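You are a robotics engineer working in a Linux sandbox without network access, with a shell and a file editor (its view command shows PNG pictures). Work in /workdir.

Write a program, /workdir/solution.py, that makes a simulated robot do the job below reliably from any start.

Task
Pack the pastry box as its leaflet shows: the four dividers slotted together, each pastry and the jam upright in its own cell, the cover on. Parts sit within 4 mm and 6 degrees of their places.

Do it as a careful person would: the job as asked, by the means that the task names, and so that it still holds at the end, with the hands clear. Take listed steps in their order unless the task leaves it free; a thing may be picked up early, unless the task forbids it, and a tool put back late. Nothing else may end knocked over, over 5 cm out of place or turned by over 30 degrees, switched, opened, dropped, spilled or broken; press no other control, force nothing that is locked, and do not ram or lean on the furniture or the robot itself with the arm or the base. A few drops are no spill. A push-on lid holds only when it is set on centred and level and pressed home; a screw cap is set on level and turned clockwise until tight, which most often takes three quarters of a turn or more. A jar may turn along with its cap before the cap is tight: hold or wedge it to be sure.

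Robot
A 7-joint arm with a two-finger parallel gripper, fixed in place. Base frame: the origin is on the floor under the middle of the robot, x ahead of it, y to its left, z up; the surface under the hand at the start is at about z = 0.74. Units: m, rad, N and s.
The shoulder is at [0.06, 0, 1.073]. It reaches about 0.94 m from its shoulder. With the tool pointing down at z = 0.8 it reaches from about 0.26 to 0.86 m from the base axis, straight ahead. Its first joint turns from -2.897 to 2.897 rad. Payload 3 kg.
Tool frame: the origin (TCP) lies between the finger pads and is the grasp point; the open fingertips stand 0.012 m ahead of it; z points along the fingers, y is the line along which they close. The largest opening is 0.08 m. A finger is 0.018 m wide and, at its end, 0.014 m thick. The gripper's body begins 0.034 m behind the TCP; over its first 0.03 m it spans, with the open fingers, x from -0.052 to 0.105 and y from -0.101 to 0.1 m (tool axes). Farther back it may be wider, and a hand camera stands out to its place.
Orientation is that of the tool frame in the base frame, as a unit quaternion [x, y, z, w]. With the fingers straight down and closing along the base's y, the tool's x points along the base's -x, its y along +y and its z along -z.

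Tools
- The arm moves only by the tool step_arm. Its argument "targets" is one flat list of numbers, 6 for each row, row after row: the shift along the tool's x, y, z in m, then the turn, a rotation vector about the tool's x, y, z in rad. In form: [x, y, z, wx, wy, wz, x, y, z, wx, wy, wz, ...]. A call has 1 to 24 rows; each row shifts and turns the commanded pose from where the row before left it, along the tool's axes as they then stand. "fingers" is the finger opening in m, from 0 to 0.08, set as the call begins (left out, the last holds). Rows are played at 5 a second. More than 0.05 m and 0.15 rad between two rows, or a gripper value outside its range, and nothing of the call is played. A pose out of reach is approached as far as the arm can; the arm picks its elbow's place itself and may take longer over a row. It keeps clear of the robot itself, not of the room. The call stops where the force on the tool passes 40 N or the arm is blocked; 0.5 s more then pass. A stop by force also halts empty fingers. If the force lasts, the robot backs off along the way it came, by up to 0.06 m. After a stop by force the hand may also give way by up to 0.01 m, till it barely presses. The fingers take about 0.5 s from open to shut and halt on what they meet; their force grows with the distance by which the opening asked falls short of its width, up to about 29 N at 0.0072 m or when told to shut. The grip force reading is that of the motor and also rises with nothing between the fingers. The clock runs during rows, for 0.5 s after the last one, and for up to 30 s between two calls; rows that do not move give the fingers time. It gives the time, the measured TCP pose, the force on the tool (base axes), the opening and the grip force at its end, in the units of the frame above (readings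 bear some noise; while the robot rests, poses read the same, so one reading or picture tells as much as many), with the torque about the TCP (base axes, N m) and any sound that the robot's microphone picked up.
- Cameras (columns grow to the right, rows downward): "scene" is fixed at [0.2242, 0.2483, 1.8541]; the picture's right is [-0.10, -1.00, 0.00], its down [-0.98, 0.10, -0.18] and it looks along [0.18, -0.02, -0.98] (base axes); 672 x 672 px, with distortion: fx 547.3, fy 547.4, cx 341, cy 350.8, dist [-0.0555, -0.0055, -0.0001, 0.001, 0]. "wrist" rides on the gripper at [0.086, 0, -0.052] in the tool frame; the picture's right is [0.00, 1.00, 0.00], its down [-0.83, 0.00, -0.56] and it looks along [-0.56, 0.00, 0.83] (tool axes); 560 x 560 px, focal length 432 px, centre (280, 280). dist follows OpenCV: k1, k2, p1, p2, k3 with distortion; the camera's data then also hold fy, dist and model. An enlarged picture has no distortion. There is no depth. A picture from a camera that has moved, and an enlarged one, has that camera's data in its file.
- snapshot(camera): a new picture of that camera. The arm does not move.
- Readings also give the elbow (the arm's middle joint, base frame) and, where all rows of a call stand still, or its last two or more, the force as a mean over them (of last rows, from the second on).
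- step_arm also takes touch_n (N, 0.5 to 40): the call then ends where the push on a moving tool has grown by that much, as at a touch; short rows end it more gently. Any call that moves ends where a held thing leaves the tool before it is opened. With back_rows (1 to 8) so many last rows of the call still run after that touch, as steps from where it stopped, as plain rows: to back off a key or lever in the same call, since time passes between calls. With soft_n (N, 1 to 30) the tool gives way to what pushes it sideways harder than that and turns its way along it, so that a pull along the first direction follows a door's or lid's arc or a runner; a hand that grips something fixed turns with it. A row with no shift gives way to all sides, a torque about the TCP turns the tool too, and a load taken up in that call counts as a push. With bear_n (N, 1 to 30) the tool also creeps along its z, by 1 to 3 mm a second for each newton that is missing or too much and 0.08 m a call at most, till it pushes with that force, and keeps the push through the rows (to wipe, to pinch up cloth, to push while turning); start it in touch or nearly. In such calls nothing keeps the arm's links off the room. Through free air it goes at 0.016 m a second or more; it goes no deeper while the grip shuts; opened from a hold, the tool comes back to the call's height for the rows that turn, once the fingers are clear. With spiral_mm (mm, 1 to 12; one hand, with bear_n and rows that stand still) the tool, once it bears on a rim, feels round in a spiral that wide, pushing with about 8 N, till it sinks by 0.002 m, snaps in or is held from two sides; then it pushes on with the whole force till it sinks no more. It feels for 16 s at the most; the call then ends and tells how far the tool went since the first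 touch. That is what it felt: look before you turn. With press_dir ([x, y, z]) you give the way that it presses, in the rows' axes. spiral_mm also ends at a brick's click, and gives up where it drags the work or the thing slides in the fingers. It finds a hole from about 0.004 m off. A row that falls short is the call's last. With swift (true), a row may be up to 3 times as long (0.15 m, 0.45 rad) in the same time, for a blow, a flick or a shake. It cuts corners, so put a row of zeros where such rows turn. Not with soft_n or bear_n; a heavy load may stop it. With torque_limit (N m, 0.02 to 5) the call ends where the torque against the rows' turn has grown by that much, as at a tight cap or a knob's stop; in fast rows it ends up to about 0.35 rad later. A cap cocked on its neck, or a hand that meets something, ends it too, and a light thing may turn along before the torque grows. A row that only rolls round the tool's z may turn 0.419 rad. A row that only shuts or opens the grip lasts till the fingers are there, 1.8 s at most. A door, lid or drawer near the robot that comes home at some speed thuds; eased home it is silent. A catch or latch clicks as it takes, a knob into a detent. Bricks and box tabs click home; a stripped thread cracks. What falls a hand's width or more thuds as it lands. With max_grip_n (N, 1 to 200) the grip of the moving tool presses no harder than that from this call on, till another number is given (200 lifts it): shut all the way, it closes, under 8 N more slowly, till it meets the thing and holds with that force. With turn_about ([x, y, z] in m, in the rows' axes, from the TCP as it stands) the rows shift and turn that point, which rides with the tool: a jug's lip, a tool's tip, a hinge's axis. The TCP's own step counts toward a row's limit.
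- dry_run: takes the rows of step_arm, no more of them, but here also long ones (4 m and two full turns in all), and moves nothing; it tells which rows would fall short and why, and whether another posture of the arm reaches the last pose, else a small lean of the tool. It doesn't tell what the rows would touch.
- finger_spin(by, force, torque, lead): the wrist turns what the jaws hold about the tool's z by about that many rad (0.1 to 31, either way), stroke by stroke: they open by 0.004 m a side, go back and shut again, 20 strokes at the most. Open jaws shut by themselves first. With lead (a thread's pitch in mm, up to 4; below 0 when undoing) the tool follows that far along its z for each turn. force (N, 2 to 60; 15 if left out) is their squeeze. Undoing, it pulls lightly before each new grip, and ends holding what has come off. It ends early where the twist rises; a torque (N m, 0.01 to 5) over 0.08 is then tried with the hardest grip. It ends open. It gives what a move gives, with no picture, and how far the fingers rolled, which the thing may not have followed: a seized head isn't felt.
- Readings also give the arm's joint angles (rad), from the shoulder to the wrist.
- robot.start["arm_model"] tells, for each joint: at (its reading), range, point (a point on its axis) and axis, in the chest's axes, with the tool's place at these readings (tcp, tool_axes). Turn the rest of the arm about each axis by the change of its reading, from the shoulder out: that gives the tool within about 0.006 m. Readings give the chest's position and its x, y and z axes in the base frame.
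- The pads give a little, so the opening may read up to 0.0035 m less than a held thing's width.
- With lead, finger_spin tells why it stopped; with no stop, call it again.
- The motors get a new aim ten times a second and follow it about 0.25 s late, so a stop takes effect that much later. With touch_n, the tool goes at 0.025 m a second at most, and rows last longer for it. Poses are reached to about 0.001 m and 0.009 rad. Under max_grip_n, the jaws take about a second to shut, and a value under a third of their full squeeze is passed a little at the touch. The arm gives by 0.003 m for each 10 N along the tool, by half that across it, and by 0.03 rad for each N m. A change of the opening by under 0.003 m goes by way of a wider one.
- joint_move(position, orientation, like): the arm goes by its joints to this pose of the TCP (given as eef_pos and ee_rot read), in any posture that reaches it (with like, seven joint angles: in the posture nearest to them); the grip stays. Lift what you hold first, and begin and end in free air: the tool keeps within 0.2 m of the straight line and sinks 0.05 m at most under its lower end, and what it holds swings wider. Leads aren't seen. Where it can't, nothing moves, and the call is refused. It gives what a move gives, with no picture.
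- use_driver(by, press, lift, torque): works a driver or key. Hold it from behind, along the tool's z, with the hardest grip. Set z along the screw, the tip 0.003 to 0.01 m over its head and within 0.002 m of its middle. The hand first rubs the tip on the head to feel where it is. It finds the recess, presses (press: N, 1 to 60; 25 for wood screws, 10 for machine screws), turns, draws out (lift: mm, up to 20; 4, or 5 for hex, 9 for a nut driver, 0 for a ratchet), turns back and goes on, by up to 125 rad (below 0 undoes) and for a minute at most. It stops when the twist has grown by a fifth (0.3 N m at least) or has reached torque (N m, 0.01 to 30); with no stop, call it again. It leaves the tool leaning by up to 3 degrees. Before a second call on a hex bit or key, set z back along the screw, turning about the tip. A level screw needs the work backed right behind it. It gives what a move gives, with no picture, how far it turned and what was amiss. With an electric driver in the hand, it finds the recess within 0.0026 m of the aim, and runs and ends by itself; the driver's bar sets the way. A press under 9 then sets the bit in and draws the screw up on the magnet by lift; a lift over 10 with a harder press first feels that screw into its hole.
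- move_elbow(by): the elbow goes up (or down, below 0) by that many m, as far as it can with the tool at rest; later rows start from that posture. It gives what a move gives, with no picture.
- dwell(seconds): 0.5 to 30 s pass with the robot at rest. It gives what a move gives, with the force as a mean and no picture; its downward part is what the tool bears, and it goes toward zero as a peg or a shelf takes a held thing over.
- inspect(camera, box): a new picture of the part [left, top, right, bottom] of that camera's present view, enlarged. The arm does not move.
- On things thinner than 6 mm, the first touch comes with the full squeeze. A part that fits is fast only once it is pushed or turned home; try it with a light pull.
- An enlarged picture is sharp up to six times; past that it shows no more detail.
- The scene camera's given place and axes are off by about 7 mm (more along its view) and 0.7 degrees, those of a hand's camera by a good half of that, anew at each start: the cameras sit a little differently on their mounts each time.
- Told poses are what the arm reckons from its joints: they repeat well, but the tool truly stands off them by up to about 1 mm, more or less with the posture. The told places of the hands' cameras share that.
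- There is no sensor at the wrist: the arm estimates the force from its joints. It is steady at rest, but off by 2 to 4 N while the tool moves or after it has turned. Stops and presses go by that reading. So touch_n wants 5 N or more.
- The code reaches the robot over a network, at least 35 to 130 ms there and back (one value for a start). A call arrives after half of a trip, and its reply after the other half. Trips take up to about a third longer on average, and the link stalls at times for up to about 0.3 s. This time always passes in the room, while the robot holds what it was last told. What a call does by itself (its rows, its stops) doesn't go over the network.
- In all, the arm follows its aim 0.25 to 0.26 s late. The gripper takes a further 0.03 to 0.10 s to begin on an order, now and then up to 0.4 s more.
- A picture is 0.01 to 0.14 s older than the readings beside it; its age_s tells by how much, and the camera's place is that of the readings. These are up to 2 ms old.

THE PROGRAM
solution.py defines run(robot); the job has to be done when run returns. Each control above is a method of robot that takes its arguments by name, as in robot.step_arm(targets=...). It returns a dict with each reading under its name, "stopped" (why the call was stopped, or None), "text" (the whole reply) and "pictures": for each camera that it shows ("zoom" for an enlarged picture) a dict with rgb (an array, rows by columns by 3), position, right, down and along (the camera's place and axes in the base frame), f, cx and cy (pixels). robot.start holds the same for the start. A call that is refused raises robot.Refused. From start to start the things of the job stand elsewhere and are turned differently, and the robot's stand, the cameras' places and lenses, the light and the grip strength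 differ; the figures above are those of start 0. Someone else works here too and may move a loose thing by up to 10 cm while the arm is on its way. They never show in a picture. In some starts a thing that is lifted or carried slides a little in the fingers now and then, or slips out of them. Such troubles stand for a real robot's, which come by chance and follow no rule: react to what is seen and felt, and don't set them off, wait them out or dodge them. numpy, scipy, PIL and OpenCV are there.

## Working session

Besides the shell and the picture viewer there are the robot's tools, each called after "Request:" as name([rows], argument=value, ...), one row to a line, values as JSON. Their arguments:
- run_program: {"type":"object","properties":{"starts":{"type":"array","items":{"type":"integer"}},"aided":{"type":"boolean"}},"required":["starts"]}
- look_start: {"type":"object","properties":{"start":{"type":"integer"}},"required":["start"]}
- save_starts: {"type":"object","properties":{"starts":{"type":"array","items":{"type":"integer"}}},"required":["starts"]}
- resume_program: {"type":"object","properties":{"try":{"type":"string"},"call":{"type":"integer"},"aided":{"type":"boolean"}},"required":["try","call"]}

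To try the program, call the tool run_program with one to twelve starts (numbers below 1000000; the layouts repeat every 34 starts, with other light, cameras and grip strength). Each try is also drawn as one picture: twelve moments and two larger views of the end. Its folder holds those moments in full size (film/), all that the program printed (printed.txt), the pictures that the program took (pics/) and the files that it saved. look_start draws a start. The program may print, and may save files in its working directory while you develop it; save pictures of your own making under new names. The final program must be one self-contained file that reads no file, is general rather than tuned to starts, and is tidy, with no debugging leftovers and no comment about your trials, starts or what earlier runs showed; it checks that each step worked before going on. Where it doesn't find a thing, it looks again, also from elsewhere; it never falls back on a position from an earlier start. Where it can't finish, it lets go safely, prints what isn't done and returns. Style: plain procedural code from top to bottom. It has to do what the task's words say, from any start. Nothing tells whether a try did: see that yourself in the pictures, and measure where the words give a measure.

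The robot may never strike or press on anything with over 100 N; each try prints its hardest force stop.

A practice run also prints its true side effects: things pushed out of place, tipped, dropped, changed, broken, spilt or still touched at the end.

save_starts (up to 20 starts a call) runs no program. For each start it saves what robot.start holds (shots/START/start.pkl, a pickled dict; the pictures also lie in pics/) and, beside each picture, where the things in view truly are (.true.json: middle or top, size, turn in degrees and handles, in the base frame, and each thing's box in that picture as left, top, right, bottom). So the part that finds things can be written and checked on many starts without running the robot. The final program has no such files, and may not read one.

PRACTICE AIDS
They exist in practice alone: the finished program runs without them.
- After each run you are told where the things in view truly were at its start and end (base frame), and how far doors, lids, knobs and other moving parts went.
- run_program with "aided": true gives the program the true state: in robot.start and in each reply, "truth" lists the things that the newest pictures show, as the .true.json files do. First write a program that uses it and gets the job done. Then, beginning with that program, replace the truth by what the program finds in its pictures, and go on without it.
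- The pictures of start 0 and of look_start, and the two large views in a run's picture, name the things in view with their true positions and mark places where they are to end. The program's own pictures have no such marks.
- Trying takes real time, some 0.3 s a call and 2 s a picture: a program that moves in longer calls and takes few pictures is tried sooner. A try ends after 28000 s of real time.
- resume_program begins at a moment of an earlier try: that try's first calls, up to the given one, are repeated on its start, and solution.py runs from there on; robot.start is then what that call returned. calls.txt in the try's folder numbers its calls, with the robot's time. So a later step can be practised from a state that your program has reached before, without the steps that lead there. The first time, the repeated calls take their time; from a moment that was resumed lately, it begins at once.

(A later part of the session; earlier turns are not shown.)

Request:
run_program(starts=[5750,5762,5834,5807,5819,5617,5557,5740,5675,5004], aided=true)

```text
start 5750: the program ran to its end; ended at 697 s after 342 calls; force stops 1, the hardest at 40 N; side effects: none; picture: runs/038_start5750/film.png
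truly, at the start (base frame, m): pastry box middle [0.239, 0.438, 0.752], turned 72.0 degrees; long divider middle [0.114, 0.719, 0.75], turned -43.0 degrees; short divider middle [0.194, 0.76, 0.752], turned -45.0 degrees; long divider middle [0.173, 0.739, 0.752], turned -45.0 degrees; short divider middle [0.216, 0.781, 0.752], turned -45.0 degrees; mini chocolate roll middle [0.291, 0.21, 0.755], turned 177.0 degrees; mini cinnamon swirl middle [0.358, 0.281, 0.756], turned -4.0 degrees; mini croissant middle [0.507, 0.112, 0.756], turned -36.0 degrees; mini brioche middle [0.392, 0.136, 0.759], turned 162.0 degrees; mini jam pot middle [0.662, 0.388, 0.761], turned -171.0 degrees; mini brioche middle [0.437, 0.076, 0.759], turned 140.0 degrees; mini croissant middle [0.523, 0.373, 0.757], turned -62.0 degrees; mini cinnamon swirl middle [0.507, 0.257, 0.756], turned -177.0 degrees; mini chocolate roll middle [0.479, 0.488, 0.755], turned 53.0 degrees; box cover middle [-0.021, 0.663, 0.779], turned 46.0 degrees
truly, at the end (base frame, m): 
The box is packed.

start 5762: the program ran to its end; ended at 1077 s after 401 calls; force stops 0; side effects: none; picture: runs/038_start5762/film.png
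truly, at the start (base frame, m): pastry box middle [0.502, 0.401, 0.752], turned -47.0 degrees; long divider middle [0.329, 0.612, 0.752], turned -45.0 degrees; short divider middle [0.371, 0.654, 0.752], turned -45.0 degrees; long divider middle [0.35, 0.633, 0.752], turned -45.0 degrees; short divider middle [0.392, 0.675, 0.752], turned -45.0 degrees; mini chocolate roll middle [0.579, 0.218, 0.757], turned 10.0 degrees; mini cinnamon swirl middle [0.285, 0.395, 0.755], turned -132.0 degrees; mini croissant middle [0.795, 0.356, 0.756], turned 96.0 degrees; mini brioche middle [0.481, 0.106, 0.759], turned -31.0 degrees; mini jam pot middle [0.564, 0.016, 0.761], turned 95.0 degrees; mini brioche middle [0.429, 0.252, 0.759], turned -177.0 degrees; mini croissant middle [0.752, 0.168, 0.757], turned 141.0 degrees; mini cinnamon swirl middle [0.679, 0.092, 0.756], turned 132.0 degrees; mini chocolate roll middle [0.643, 0.289, 0.757], turned 31.0 degrees; box cover middle [0.209, 0.549, 0.779], turned -129.0 degrees
truly, at the end (base frame, m): pastry box middle [0.502, 0.401, 0.752], turned -47.0 degrees; long divider middle [0.483, 0.383, 0.753], turned 132.0 degrees; short divider middle [0.481, 0.424, 0.753], turned 42.0 degrees; long divider middle [0.522, 0.419, 0.753], turned -47.0 degrees; short divider middle [0.524, 0.377, 0.753], turned 43.0 degrees; mini chocolate roll middle [0.579, 0.218, 0.757], turned 10.0 degrees; mini cinnamon swirl middle [0.285, 0.395, 0.755], turned -132.0 degrees; mini croissant middle [0.795, 0.356, 0.756], turned 96.0 degrees; mini brioche middle [0.481, 0.106, 0.759], turned -31.0 degrees; mini jam pot middle [0.564, 0.016, 0.761], turned 95.0 degrees; mini brioche middle [0.429, 0.252, 0.759], turned -177.0 degrees;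 mini croissant middle [0.752, 0.168, 0.757], turned 141.0 degrees; mini cinnamon swirl middle [0.679, 0.092, 0.756], turned 132.0 degrees; mini chocolate roll middle [0.643, 0.289, 0.757], turned 31.0 degrees; box cover middle [0.171, 0.549, 0.779], turned -159.0 degrees; leaflet middle [0.641, 0.636, 0.873], turned -50.0 degrees
The box is packed.

start 5834: the program ran to its end; ended at 627 s after 292 calls; force stops 1, the hardest at 40 N; side effects: none; picture: runs/038_start5834/film.png
truly, at the start (base frame, m): pastry box middle [0.266, 0.462, 0.752], turned -152.0 degrees; long divider middle [0.169, 0.701, 0.752], turned -45.0 degrees; short divider middle [0.194, 0.76, 0.752], turned -45.0 degrees; long divider middle [0.173, 0.739, 0.752], turned -45.0 degrees; short divider middle [0.216, 0.781, 0.752], turned -45.0 degrees; mini chocolate roll middle [0.438, 0.216, 0.757], turned -69.0 degrees; mini cinnamon swirl middle [0.46, 0.086, 0.755], turned -83.0 degrees; mini croissant middle [0.436, 0.541, 0.756], turned 63.0 degrees; mini brioche middle [0.288, 0.233, 0.759], turned -80.0 degrees; mini jam pot middle [0.379, 0.14, 0.761], turned -3.0 degrees; mini brioche middle [0.65, 0.356, 0.759], turned 26.0 degrees; mini croissant middle [0.552, 0.129, 0.756], turned 77.0 degrees; mini cinnamon swirl middle [0.678, 0.442, 0.755], turned 156.0 degrees; mini chocolate roll middle [0.517, 0.342, 0.757], turned -143.0 degrees; box cover middle [0.048, 0.639, 0.779], turned 137.0 degrees; pastry pan middle [0.475, 0.281, 0.753], turned -45.0 degrees
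truly, at the end (base frame, m): 
The box is packed.

start 5807: the program ran to its end; ended at 1611 s after 521 calls; force stops 0; side effects: none; picture: runs/038_start5807/film.png
truly, at the start (base frame, m): pastry box middle [0.437, 0.397, 0.752], turned -49.0 degrees; long divider middle [0.293, 0.647, 0.752], turned -45.0 degrees; short divider middle [0.336, 0.689, 0.752], turned -45.0 degrees; long divider middle [0.315, 0.668, 0.752], turned -45.0 degrees; short divider middle [0.357, 0.711, 0.752], turned -45.0 degrees; mini chocolate roll middle [0.733, 0.211, 0.757], turned 43.0 degrees; mini cinnamon swirl middle [0.538, 0.254, 0.756], turned -81.0 degrees; mini croissant middle [0.798, 0.426, 0.756], turned -141.0 degrees; mini brioche middle [0.583, 0.001, 0.759], turned -76.0 degrees; mini jam pot middle [0.405, 0.239, 0.761], turned -31.0 degrees; mini brioche middle [0.709, 0.107, 0.759], turned -82.0 degrees; mini croissant middle [0.632, 0.427, 0.756], turned -31.0 degrees; mini cinnamon swirl middle [0.588, 0.173, 0.756], turned 97.0 degrees; mini chocolate roll middle [0.465, 0.137, 0.755], turned 0.0 degrees; box cover middle [0.21, 0.534, 0.779], turned 40.0 degrees; pastry pan middle [0.617, 0.211, 0.753], turned -45.0 degrees
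truly, at the end (base frame, m): pastry box middle [0.436, 0.396, 0.752], turned -49.0 degrees; long divider middle [0.417, 0.379, 0.753], turned -48.0 degrees; short divider middle [0.325, 0.678, 0.749], turned -45.0 degrees; long divider middle [0.456, 0.413, 0.753], turned -49.0 degrees; short divider middle [0.416, 0.42, 0.753], turned 41.0 degrees; mini chocolate roll middle [0.733, 0.211, 0.757], turned 43.0 degrees; mini cinnamon swirl middle [0.538, 0.254, 0.756], turned -81.0 degrees; mini croissant middle [0.798, 0.426, 0.756], turned -141.0 degrees; mini brioche middle [0.583, 0.001, 0.759], turned -76.0 degrees; mini jam pot middle [0.405, 0.239, 0.761], turned -31.0 degrees; mini brioche middle [0.709, 0.107, 0.759], turned -82.0 degrees; mini croissant middle [0.632, 0.427, 0.756], turned -31.0 degrees; mini cinnamon swirl middle [0.588, 0.173, 0.756], turned 97.0 degrees; mini chocolate roll middle [0.465, 0.137, 0.755], turned 0.0 degrees; box cover middle [0.21, 0.534, 0.779], turned 40.0 degrees; crank handle middle [0.162, 0.821, 0.75], turned 45.0 degrees
                  ~~~~~~^^^^^^^^^^^
  File "solution.py", line 1546, in travel
    mend_posture(job)
    ~~~~~~~~~~~~^^^^^
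  File "solution.py", line 1532, in mend_posture
    move(job, [])
    ~~~~^^^^^^^^^
  File "solution.py", line 1449, in move
    job.reading = job.robot.step_arm(targets=np.ravel(rows[first:first + 24]).tolist(), **options)
                  ~~~~~~~~~~~~~~~~~~^^^^^^^^^^^^^^^^^^^^^^^^^^^^^^^^^^^^^^^^^^^^^^^^^^^^^^^^^^^^^^
  File "solution.py", line 2298, in call
    if _D.n>_D.cap: raise _Cap('call cap')
                    ^^^^^^^^^^^^^^^^^^^^^^
<run_path>._Cap: call cap

start 5819: the program ran to its end; ended at 769 s after 364 calls; force stops 1, the hardest at 40 N; side effects: none; picture: runs/038_start5819/film.png
truly, at the start (base frame, m): pastry box middle [0.297, 0.45, 0.752], turned 71.0 degrees; long divider middle [0.223, 0.718, 0.752], turned -45.0 degrees; short divider middle [0.265, 0.76, 0.752], turned -45.0 degrees; long divider middle [0.244, 0.739, 0.752], turned -45.0 degrees; short divider middle [0.286, 0.781, 0.752], turned -45.0 degrees; mini chocolate roll middle [0.659, 0.18, 0.755], turned -139.0 degrees; mini cinnamon swirl middle [0.554, 0.27, 0.756], turned 158.0 degrees; mini croissant middle [0.388, 0.606, 0.756], turned -17.0 degrees; mini brioche middle [0.345, 0.255, 0.759], turned -136.0 degrees; mini jam pot middle [0.501, 0.231, 0.762], turned -51.0 degrees; mini brioche middle [0.763, 0.352, 0.759], turned 178.0 degrees; mini croissant middle [0.466, 0.129, 0.756], turned 76.0 degrees; mini cinnamon swirl middle [0.71, 0.406, 0.755], turned 174.0 degrees; mini chocolate roll middle [0.478, 0.543, 0.755], turned -19.0 degrees; box cover middle [0.088, 0.636, 0.779], turned -27.0 degrees; feed shelf middle [-0.041, 0.779, 0.75], turned 45.0 degrees
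truly, at the end (base frame, m): pastry box middle [0.299, 0.451, 0.752], turned 71.0 degrees; long divider middle [0.323, 0.443, 0.753], turned -108.0 degrees; short divider middle [0.308, 0.482, 0.753], turned 161.0 degrees; long divider middle [0.273, 0.46, 0.753], turned -108.0 degrees; short divider middle [0.288, 0.421, 0.753], turned -19.0 degrees; mini chocolate roll middle [0.659, 0.18, 0.755], turned -139.0 degrees; mini cinnamon swirl middle [0.554, 0.27, 0.756], turned 158.0 degrees; mini croissant middle [0.388, 0.606, 0.756], turned -17.0 degrees; mini brioche middle [0.345, 0.255, 0.759], turned -136.0 degrees; mini jam pot middle [0.501, 0.231, 0.762], turned -51.0 degrees; mini brioche middle [0.763, 0.352, 0.759], turned 178.0 degrees; mini croissant middle [0.466, 0.129, 0.756], turned 76.0 degrees; mini cinnamon swirl middle [0.71, 0.406, 0.755], turned 174.0 degrees; mini chocolate roll middle [0.478, 0.543, 0.755], turned -19.0 degrees; box cover middle [0.072, 0.651, 0.779], turned -57.0 degrees; leaflet middle [0.58, 0.703, 0.873], turned -41.0 degrees
The box is packed.

start 5617: the program ran to its end; ended at 530 s after 240 calls; force stops 0; side effects: none; picture: runs/038_start5617/film.png
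truly, at the start (base frame, m): pastry box middle [0.401, 0.339, 0.752], turned -129.0 degrees; long divider middle [0.293, 0.647, 0.752], turned -45.0 degrees; short divider middle [0.336, 0.689, 0.752], turned -45.0 degrees; long divider middle [0.315, 0.668, 0.752], turned -45.0 degrees; short divider middle [0.357, 0.711, 0.752], turned -45.0 degrees; mini chocolate roll middle [0.436, 0.167, 0.755], turned 87.0 degrees; mini cinnamon swirl middle [0.404, 0.548, 0.755], turned -147.0 degrees; mini croissant middle [0.741, 0.303, 0.756], turned 101.0 degrees; mini brioche middle [0.622, 0.123, 0.761], turned 96.0 degrees; mini jam pot middle [0.685, 0.076, 0.761], turned -26.0 degrees; mini brioche middle [0.579, 0.42, 0.759], turned 36.0 degrees; mini croissant middle [0.563, 0.031, 0.756], turned 114.0 degrees; mini cinnamon swirl middle [0.683, 0.167, 0.756], turned 134.0 degrees; mini chocolate roll middle [0.507, 0.496, 0.755], turned 151.0 degrees; box cover middle [0.186, 0.524, 0.779], turned -90.0 degrees
truly, at the end (base frame, m): 
The box is packed.

start 5557: the program ran to its end; ended at 405 s after 203 calls; force stops 0; side effects: none; picture: runs/038_start5557/film.png
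truly, at the start (base frame, m): pastry box middle [0.446, 0.399, 0.752], turned -45.0 degrees; long divider middle [0.329, 0.612, 0.752], turned -45.0 degrees; short divider middle [0.371, 0.654, 0.752], turned -45.0 degrees; long divider middle [0.35, 0.633, 0.752], turned -45.0 degrees; short divider middle [0.392, 0.675, 0.752], turned -45.0 degrees; mini chocolate roll middle [0.45, 0.196, 0.755], turned -138.0 degrees; mini cinnamon swirl middle [0.361, 0.245, 0.755], turned 129.0 degrees; mini croissant middle [0.672, 0.098, 0.757], turned 31.0 degrees; mini brioche middle [0.626, -0.006, 0.759], turned -98.0 degrees; mini jam pot middle [0.554, 0.158, 0.762], turned 19.0 degrees; mini brioche middle [0.774, 0.095, 0.759], turned -112.0 degrees; mini croissant middle [0.829, 0.153, 0.756], turned -154.0 degrees; mini cinnamon swirl middle [0.839, 0.318, 0.755], turned 91.0 degrees; mini chocolate roll middle [0.701, 0.342, 0.755], turned -35.0 degrees; box cover middle [0.209, 0.525, 0.779], turned 129.0 degrees; leaflet middle [0.69, 0.61, 0.873], turned -53.0 degrees
truly, at the end (base frame, m): 
The box is packed.

start 5740: the program ran to its end; ended at 483 s after 235 calls; force stops 0; side effects: none; picture: runs/038_start5740/film.png
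truly, at the start (base frame, m): pastry box middle [0.474, 0.424, 0.752], turned -40.0 degrees; long divider middle [0.299, 0.679, 0.75], turned -46.0 degrees; short divider middle [0.371, 0.725, 0.752], turned -45.0 degrees; long divider middle [0.35, 0.704, 0.752], turned -45.0 degrees; short divider middle [0.392, 0.746, 0.752], turned -45.0 degrees; mini chocolate roll middle [0.386, 0.282, 0.755], turned -115.0 degrees; mini cinnamon swirl middle [0.714, 0.208, 0.756], turned -101.0 degrees; mini croissant middle [0.784, 0.155, 0.756], turned 178.0 degrees; mini brioche middle [0.7, 0.059, 0.759], turned 107.0 degrees; mini jam pot middle [0.63, 0.196, 0.762], turned 18.0 degrees; mini brioche middle [0.801, 0.33, 0.759], turned -164.0 degrees; mini croissant middle [0.706, 0.3, 0.757], turned -51.0 degrees; mini cinnamon swirl middle [0.46, 0.217, 0.755], turned 94.0 degrees; mini chocolate roll middle [0.561, 0.101, 0.755], turned 37.0 degrees; box cover middle [0.188, 0.601, 0.779], turned -124.0 degrees
truly, at the end (base frame, m): pastry box middle [0.474, 0.424, 0.752], turned -40.0 degrees; long divider middle [0.491, 0.445, 0.753], turned -41.0 degrees; short divider middle [0.45, 0.445, 0.753], turned -130.0 degrees; long divider middle [0.457, 0.404, 0.753], turned 139.0 degrees; short divider middle [0.498, 0.404, 0.753], turned -130.0 degrees; mini chocolate roll middle [0.386, 0.282, 0.755], turned -115.0 degrees; mini cinnamon swirl middle [0.714, 0.208, 0.756], turned -101.0 degrees; mini croissant middle [0.784, 0.155, 0.756], turned 178.0 degrees; mini brioche middle [0.7, 0.059, 0.759], turned 107.0 degrees; mini jam pot middle [0.63, 0.196, 0.762], turned 18.0 degrees; mini brioche middle [0.801, 0.33, 0.759], turned -164.0 degrees; mini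 croissant middle [0.706, 0.3, 0.757], turned -51.0 degrees; mini cinnamon swirl middle [0.46, 0.217, 0.755], turned 94.0 degrees; box cover middle [0.182, 0.608, 0.779], turned -153.0 degrees; pastry pan middle [0.652, 0.246, 0.753], turned -45.0 degrees; leaflet middle [0.695, 0.637, 0.873], turned -48.0 degrees
The box is packed.

start 5675: the program ran to its end; ended at 461 s after 228 calls; force stops 0; side effects: none; picture: runs/038_start5675/film.png
truly, at the start (base frame, m): pastry box middle [0.401, 0.336, 0.752], turned 126.0 degrees; long divider middle [0.258, 0.612, 0.752], turned -45.0 degrees; short divider middle [0.301, 0.654, 0.752], turned -45.0 degrees; long divider middle [0.279, 0.633, 0.752], turned -45.0 degrees; short divider middle [0.322, 0.675, 0.752], turned -45.0 degrees; mini chocolate roll middle [0.486, 0.049, 0.755], turned -43.0 degrees; mini cinnamon swirl middle [0.403, 0.545, 0.755], turned 21.0 degrees; mini croissant middle [0.568, 0.156, 0.757], turned -143.0 degrees; mini brioche middle [0.564, -0.018, 0.759], turned -166.0 degrees; mini jam pot middle [0.596, 0.235, 0.762], turned -70.0 degrees; mini brioche middle [0.548, 0.431, 0.759], turned -85.0 degrees; mini croissant middle [0.338, 0.185, 0.756], turned 21.0 degrees; mini cinnamon swirl middle [0.748, 0.283, 0.755], turned -151.0 degrees; mini chocolate roll middle [0.69, 0.209, 0.757], turned 67.0 degrees; box cover middle [0.161, 0.491, 0.779], turned -98.0 degrees; pastry pan middle [0.623, 0.188, 0.753], turned -48.0 degrees
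truly, at the end (base frame, m): 
The box is packed.

start 5004: the program ran to its end; ended at 589 s after 252 calls; force stops 0; side effects: none; picture: runs/038_start5004/film.png
truly, at the start (base frame, m): pastry box middle [0.391, 0.476, 0.752], turned 29.0 degrees; long divider middle [0.262, 0.678, 0.752], turned -45.0 degrees; short divider middle [0.301, 0.725, 0.752], turned -45.0 degrees; long divider middle [0.279, 0.704, 0.752], turned -45.0 degrees; short divider middle [0.322, 0.746, 0.752], turned -45.0 degrees; mini chocolate roll middle [0.476, 0.243, 0.757], turned -38.0 degrees; mini cinnamon swirl middle [0.554, 0.305, 0.756], turned 53.0 degrees; mini croissant middle [0.64, 0.292, 0.757], turned -11.0 degrees; mini brioche middle [0.355, 0.252, 0.759], turned 159.0 degrees; mini jam pot middle [0.725, 0.189, 0.761], turned -47.0 degrees; mini brioche middle [0.548, 0.051, 0.759], turned -109.0 degrees; mini croissant middle [0.437, 0.161, 0.756], turned 73.0 degrees; mini cinnamon swirl middle [0.699, 0.393, 0.755], turned -84.0 degrees; mini chocolate roll middle [0.603, 0.176, 0.757], turned -36.0 degrees; box cover middle [0.121, 0.594, 0.779], turned -148.0 degrees; pastry pan middle [0.581, 0.246, 0.753], turned -45.0 degrees
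truly, at the end (base frame, m): pastry box middle [0.39, 0.476, 0.752], turned 29.0 degrees; long divider middle [0.402, 0.452, 0.753], turned 28.0 degrees; short divider middle [0.362, 0.461, 0.753], turned -61.0 degrees; long divider middle [0.376, 0.499, 0.753], turned 28.0 degrees; short divider middle [0.417, 0.491, 0.753], turned 119.0 degrees; mini chocolate roll middle [0.476, 0.243, 0.757], turned -38.0 degrees; mini cinnamon swirl middle [0.554, 0.305, 0.756], turned 53.0 degrees; mini croissant middle [0.64, 0.292, 0.757], turned -11.0 degrees; mini brioche middle [0.355, 0.252, 0.759], turned 159.0 degrees; mini jam pot middle [0.725, 0.189, 0.761], turned -47.0 degrees; mini brioche middle [0.548, 0.051, 0.759], turned -109.0 degrees; mini croissant middle [0.437, 0.161, 0.756], turned 73.0 degrees; mini cinnamon swirl middle [0.699, 0.393, 0.755], turned -84.0 degrees; mini chocolate roll middle [0.603, 0.176, 0.757], turned -36.0 degrees; box cover middle [0.122, 0.594, 0.779], turned -148.0 degrees; leaflet middle [0.575, 0.719, 0.873], turned -55.0 degrees
The box is packed.
```

```bash
cd /workdir; for s in 5750 5834 5819 5807; do echo "=== $s"; sed -n '/SABOTAGE drop/,$p' runs/038_start$s/debug.txt | grep -v "refit\|line_up\|dividers \|= side_step True\|find_missing" | cut -c1-165 | head -42; done
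```

```text
=== 5750
110  237   SABOTAGE drop long divider mode 0 roll 0.22
123  274   TRUE box cover now [0.018, 0.6, 0.779] 46.0 0 nearest old 72 mm
128  281   found long @[104 707 742] m0.74 s1.00 err[-0 0 1] -0deg tilt90 TUMBLED90
128  281 SABOTAGE result [('long ', 90)]
128  281 fill 1 long divider ---------- real 466s
131  307   lose cover@[-24 659 740] m0.15 s1.00 err[-42 59 0] -0deg
137  319 SABOTAGE result [('long ', 90)]
137  319 fill 1 long divider ---------- real 504s
141  336   grasp cover@[19 601 740] m0.93 s1.00 err[1 1 -0] 0deg u0 tip55 across90 lean0 spin-0.8 r0.60 cost0.0 gap21 PARK[0.002 0.587] t0
148  349   = grasp True gap 4.7 (10s)
158  365   = ease_in True drop 0.0 off [-0.6 -0.1 -0.4] F [0.0 0.1 -0.1] (12s)
163  372   = check_laid cover@[1 587 740] m0.90 s1.00 err[0 0 0] 0deg aside 
163  372 fill 1 long divider ---------- real 556s
166  379   grasp long @[104 707 742] m0.94 s0.91 err[-0 0 1] -0deg tilt90 u-56 tip-5 across90 lean3 spin0.8 r0.75 cost3.1 gap31 TUMBLED90 PARK[0.284 0.610] t90
174  394   = grasp True gap 19.4 (10s)
181  406   = ease_in True drop 0.0 off [-0.2 0.1 -0.6] F [-0.7 0.8 -0.6] (7s)
183  409   lose long @[283 610 745] m0.93 s0.91 err[0 0 4] -0deg tilt90
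201  453   found long @[283 610 742] m0.71 s1.00 err[0 0 1] -1deg tilt90 TUMBLED90
201  453 SABOTAGE result [('long ', 90)]
201  453 fill 1 long divider ---------- real 668s
206  487   grasp long @[283 611 742] m0.95 s0.89 err[0 1 1] -0deg tilt90 u14 tip-5 across90 lean0 spin-2.0 r0.64 cost1.8 gap31 TUMBLED90 PARK[0.139 0.704] t90
212  498     STOP stopped in row 3: the force on the tool passed its limit at 40 N (the  [0.2935 0.6007 0.7523] [0.1 1.4 -0.9] 0.031
214  501   = grasp True gap 19.4 (8s)
228  527     TRUE long divider now [0.138, 0.706, 0.761] 135.0 1 nearest old 10 mm
229  528     STOP stopped in row 2: the force on the tool changed by as much as was aske [0.1282 0.7152 0.7608] [-1.6 -0.3 1.5] 0.0029
231  530     STOP stopped in row 2: the force on the tool changed by as much as was aske [0.1292 0.7156 0.7600] [-0.4 -0.4 -1.1] 0.0079
234  534   = stand_up True gap 2.5 long @[140 705 805] m0.94 s0.89 err[2 -2 -5] -0deg tilt3 (23s)
239  543   STOP stopped in row 8: the force on the tool changed by as much as was aske [0.2684 0.4445 0.7761] [-0.4 -0.8 -0.1] 0.0022
242  547   STOP stopped in row 5: the force on the tool changed by as much as was aske [0.2687 0.4461 0.7756] [-1.9 0.4 2.3] 0.0022
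246  552   STOP stopped in row 5: the force on the tool changed by as much as was aske [0.2671 0.4432 0.7736] [-1.3 1.8 -1.3] 0.0022
249  557   STOP stopped in row 9: the force on the tool changed by as much as was aske [0.2671 0.4449 0.7627] [1.1 1.5 2.0] 0.0022
250  558   = ease_in True drop 0.0 off [-1.2 0.5 -0.5] F [1.0 1.6 1.9] (16s)
256  565   = check_laid long @[264 434 753] m0.75 s0.77 err[0 1 0] -0deg misfit 1.07 off [1.2 1.5 -0.0] 0.2 
256  565 fill 1 long divider ---------- real 740s
259  569   grasp long @[264 434 753] m0.75 s0.77 err[0 1 0] -0deg u0 tip-5 across90 lean0 spin0.1 r0.48 cost0.0 gap14 
266  580   = grasp True gap 2.2 (6s)
267  582   TRUE pastry box now [0.24, 0.441, 0.752] 72.0 0 nearest old 3 mm
273  592   = ease_in True drop 0.0 off [0.5 0.1 -0.3] F [-0.2 -1.1 1.6] (7s)
279  599   = check_laid long @[265 432 753] m0.73 s0.84 err[0 0 0] -0deg misfit 0.20 off [-0.4 -0.3 0.0] 0.0 
279  599 fill 2 short divider ---------- real 763s
282  606   grasp short@[195 760 752] m0.86 s0.86 err[1 0 0] -0deg u-10 tip-5 across90 lean0 spin1.0 r0.77 cost0.3 gap14 
289  618   = grasp True gap 2.2 (6s)
=== 5834
140  289   SABOTAGE drop short divider mode 0 roll 0.38
146  304   found rack@[183 749 740] m0.86 s1.00  
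156  334   found short@[204 771 749] m0.68 s0.98 err[-1 -0 0] -0deg tilt90 TUMBLED90
156  334 SABOTAGE result [('long ', 3), ('short', 90)]
156  334 fill 3 short divider ---------- real 520s
160  366   grasp cover@[48 638 740] m0.92 s1.00 err[-0 -1 -0] 0deg u0 tip55 across90 lean0 spin0.8 r0.64 cost0.0 gap21 PARK[0.037 0.620] t0
167  380   = grasp True gap 4.6 (9s)
174  392   STOP stopped in row 15: the force on the tool changed by as much as was ask [0.0375 0.6196 0.8059] [-1.4 -1.6 1.3] 0.0046
175  393   = ease_in True drop 0.0 off [0.1 0.2 0.1] F [-2.3 -1.3 0.9] (10s)
180  401   = check_laid cover@[38 619 740] m0.88 s1.00 err[-0 -0 -0] 0deg aside 
180  401 fill 3 short divider ---------- real 570s
183  407   grasp short@[205 770 749] m0.92 s0.87 err[-0 -1 0] 0deg tilt90 u0 tip-5 across90 lean3 spin1.0 r0.78 cost2.1 gap31 TUMBLED90 PARK[0.302 0.636] t90
191  423   = grasp True gap 19.4 (12s)
201  440   = ease_in True drop 0.0 off [-0.0 -0.0 -0.1] F [-1.4 -0.8 -0.8] (10s)
203  443   lose short@[302 636 745] m0.91 s0.88 err[-0 -0 4] -0deg tilt90
219  486   found short@[301 635 741] m0.72 s1.00 err[-1 -1 0] 0deg tilt90 TUMBLED90
219  486 SABOTAGE result [('long ', 3), ('short', 90)]
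219  486 fill 3 short divider ---------- real 677s
224  517   grasp short@[301 635 741] m0.96 s0.90 err[-1 -1 0] 0deg tilt90 u28 tip-5 across90 lean0 spin-2.0 r0.67 cost2.0 gap31 TUMBLED90 PARK[0.137 0.703] t90
231  530     STOP stopped in row 1: the force on the tool passed its limit at 40 N (the  [0.3217 0.6159 0.7520] [-1.4 1.1 1.8] 0.02
232  531   = grasp True gap 20.0 (7s)
246  558     TRUE short divider now [0.138, 0.702, 0.76] 135.0 180 nearest old 10 mm
252  566   = stand_up True gap 2.9 short@[138 704 805] m0.91 s0.90 err[-0 -0 -1] -0deg (26s)
252  566   put_away held
261  582     = ease_in True drop 0.0 off [0.0 -0.1 -0.1] F [0.8 -0.8 2.3] (13s)
267  590     = check_laid short@[303 634 750] m0.75 s0.78 err[1 -1 -0] 0deg aside 
267  590 fill 3 short divider ---------- real 750s
270  593   grasp short@[302 635 750] m0.89 s0.85 err[-0 0 -0] 0deg u0 tip-5 across90 lean0 spin1.2 r0.68 cost0.0 gap14 
277  605   = grasp True gap 2.4 (7s)
285  620   = ease_in True drop 0.0 off [-0.2 -0.1 -0.2] F [0.0 0.9 1.5] (8s)
291  627   = check_laid short@[237 446 753] m0.87 s0.80 err[-1 -2 -0] 0deg misfit 0.19 off [0.7 -0.2 -0.0] 0.2 
291  627 TRUTH ? 'types.SimpleNamespace' object has no attribute 'last'
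291  627 END real 776s
=== 5819
223  464   SABOTAGE drop short divider mode 0 roll 0.38
229  478   found rack@[254 749 740] m0.84 s0.97  
241  512   found short@[253 748 749] m0.66 s1.00 err[-1 -1 0] 1deg tilt90 TUMBLED90
241  512 SABOTAGE result [('short', 90)]
241  512 fill 2 short divider ---------- real 697s
244  536   grasp short@[286 781 752] m0.78 s0.92 err[0 0 -0] 0deg u-10 tip-5 across90 lean7 spin1.1 r0.81 cost2.1 gap14 
251  551   = grasp True gap 2.4 (10s)
260  568   STOP stopped in row 14: the force on the tool changed by as much as was ask [0.2979 0.4179 0.7604] [1.0 -1.2 0.6] 0.0024
261  568   = ease_in True drop 0.0 off [-0.0 0.1 0.9] F [0.3 -1.5 2.8] (10s)
267  576   = check_laid short@[289 421 753] m0.85 s0.83 err[0 -0 -0] 0deg misfit 0.17 off [-0.7 0.1 -0.0] 0.1 
267  576 fill 3 short divider ---------- real 746s
270  582   grasp short@[254 749 749] m0.91 s0.90 err[-0 -0 0] 1deg tilt90 u14 tip-5 across90 lean0 spin1.1 r0.77 cost0.3 gap31 TUMBLED90 PARK[0.304 0.635] t90
278  598   = grasp True gap 19.4 (10s)
288  615   = ease_in True drop 0.0 off [-0.4 -0.4 -0.5] F [1.6 -0.8 -0.6] (10s)
290  618   lose short@[304 634 745] m0.89 s0.92 err[-0 0 4] -0deg tilt90
308  662   found short@[304 634 742] m0.69 s1.00 err[-0 -0 1] -0deg tilt90 TUMBLED90
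308  662 SABOTAGE result [('short', 90)]
308  662 fill 3 short divider ---------- real 838s
312  690   grasp short@[304 634 742] m0.95 s0.92 err[-0 -0 1] -0deg tilt90 u14 tip-5 across90 lean0 spin-0.9 r0.69 cost0.8 gap31 TUMBLED90 PARK[0.209 0.704] t90
318  701     STOP stopped in row 2: the force on the tool passed its limit at 40 N (the  [0.3169 0.6374 0.7525] [0.5 -0.1 0.3] 0.0309
320  704   = grasp True gap 19.4 (8s)
334  728     STOP stopped in row 3: the force on the tool changed by as much as was aske [0.2001 0.7140 0.7586] [0.0 0.0 1.3] 0.0024
339  734   = stand_up True gap 2.4 short@[209 705 805] m0.94 s0.92 err[1 -1 -0] -0deg (21s)
347  747   STOP stopped in row 4: the force on the tool changed by as much as was aske [0.2953 0.4849 0.7815] [-0.1 -0.8 1.9] 0.0024
353  755   STOP stopped in row 4: the force on the tool changed by as much as was aske [0.2943 0.4852 0.7811] [0.7 -0.6 0.0] 0.0024
356  760   STOP stopped in row 12: the force on the tool changed by as much as was ask [0.2970 0.4854 0.7597] [0.8 0.4 0.8] 0.0024
357  761   = ease_in True drop 0.0 off [1.5 0.1 0.1] F [0.8 0.1 0.7] (18s)
363  768   = check_laid short@[309 481 753] m0.69 s0.80 err[1 -1 -0] -0deg misfit 0.19 off [-0.7 -0.3 -0.0] -0.3 
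363  768 TRUTH ? 'types.SimpleNamespace' object has no attribute 'last'
363  768 END real 906s
=== 5807
133  300   SABOTAGE drop short divider mode 0 roll 0.22
139  312   found rack@[325 678 740] m0.84 s0.97  
164  409   found rack@[325 679 740] m0.83 s0.97  
240  665 SABOTAGE result [('short', 90)]
240  665 fill 2 short divider ---------- real 888s
243  687   grasp short@[357 710 752] m0.74 s0.84 err[-0 -1 -0] 0deg u10 tip-5 across90 lean0 spin1.2 r0.77 cost0.6 gap14 
250  700   = grasp True gap 2.3 (7s)
260  719   = ease_in True drop 0.0 off [0.4 0.2 -0.1] F [0.1 -0.3 2.9] (9s)
266  727   = check_laid short@[416 420 753] m0.68 s0.83 err[0 0 -0] 0deg misfit 0.28 off [1.1 -0.4 -0.0] 0.2 (5s)
276  747   found rack@[325 678 740] m0.85 s1.00  
301  841   found rack@[325 678 740] m0.84 s1.00  
371 1058 SABOTAGE result [('short', 90)]
371 1058 fill 3 short divider ---------- real 1250s
371 1058   = side_step False 
377 1090   found rack@[325 678 740] m0.83 s1.00  
402 1184   found rack@[325 679 740] m0.84 s1.00  
480 1453 SABOTAGE result [('short', 90)]
480 1453 fill 3 short divider ---------- real 1743s
480 1453   = side_step False 
486 1483   found rack@[325 679 740] m0.82 s1.00  
515 1584   found rack@[325 678 740] m0.85 s1.00  
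521 1611 Traceback (most recent call last):
  File "solution.py", line 2406, in run
    try: _run(_Proxy(robot))
         ~~~~^^^^^^^^^^^^^^^
  File "solution.py", line 2254, in run
    ~~~~~~~~~~~~^^^^^^^^^^^^^^^^^
    lost=[t.kind for t in job.lost]; f(job,kind)
                                     ~^^^^^^^^^^
  File "solution.py", line 2324, in g
    try: r=f(*a,**k)
           ~^^^^^^^^
    search_at(job, known(job, "rack").pose[:3, 3], DIVIDERS)
    ~~~~~~~~~^^^^^^^^^^^^^^^^^^^^^^^^^^^^^^^^^^^^^^^^^^^^^^^
  File "solution.py", line 1787, in search_at
    take_stock(job, views, place, 0.25, kinds)
    ~~~~~~~~~~^^^^^^^^^^^^^^^^^^^^^^^^^^^^^^^^
  File "solution.py", line 1767, in take_stock
    study_dividers(job, chart, kinds)
    ~~~~~~~~~~~~~~^^^^^^^^^^^^^^^^^^^
  File "solution.py", line 1722, in study_dividers
    if (wanted := lacking(job, kinds, DIVIDERS)) and (views := look_closely(job, place)):
```

```bash
cd /workdir && ls && wc -l src/p*.py
```

```text
dev
pics
runs
shots
solution.py
solution_clean1.py
solution_clean2.py
src
src_ctx10
src_ctx11
src_ctx12
src_ctx13
src_ctx14
src_ctx15
src_ctx6
src_ctx9
start0
view
    93 src/p1_geometry.py
   278 src/p2_models.py
   281 src/p3_vision.py
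   356 src/p4_search.py
    72 src/p5_room.py
   339 src/p6_plans.py
   170 src/p7_motion.py
   209 src/p8_scene.py
   454 src/p9_job.py
  2252 total
```

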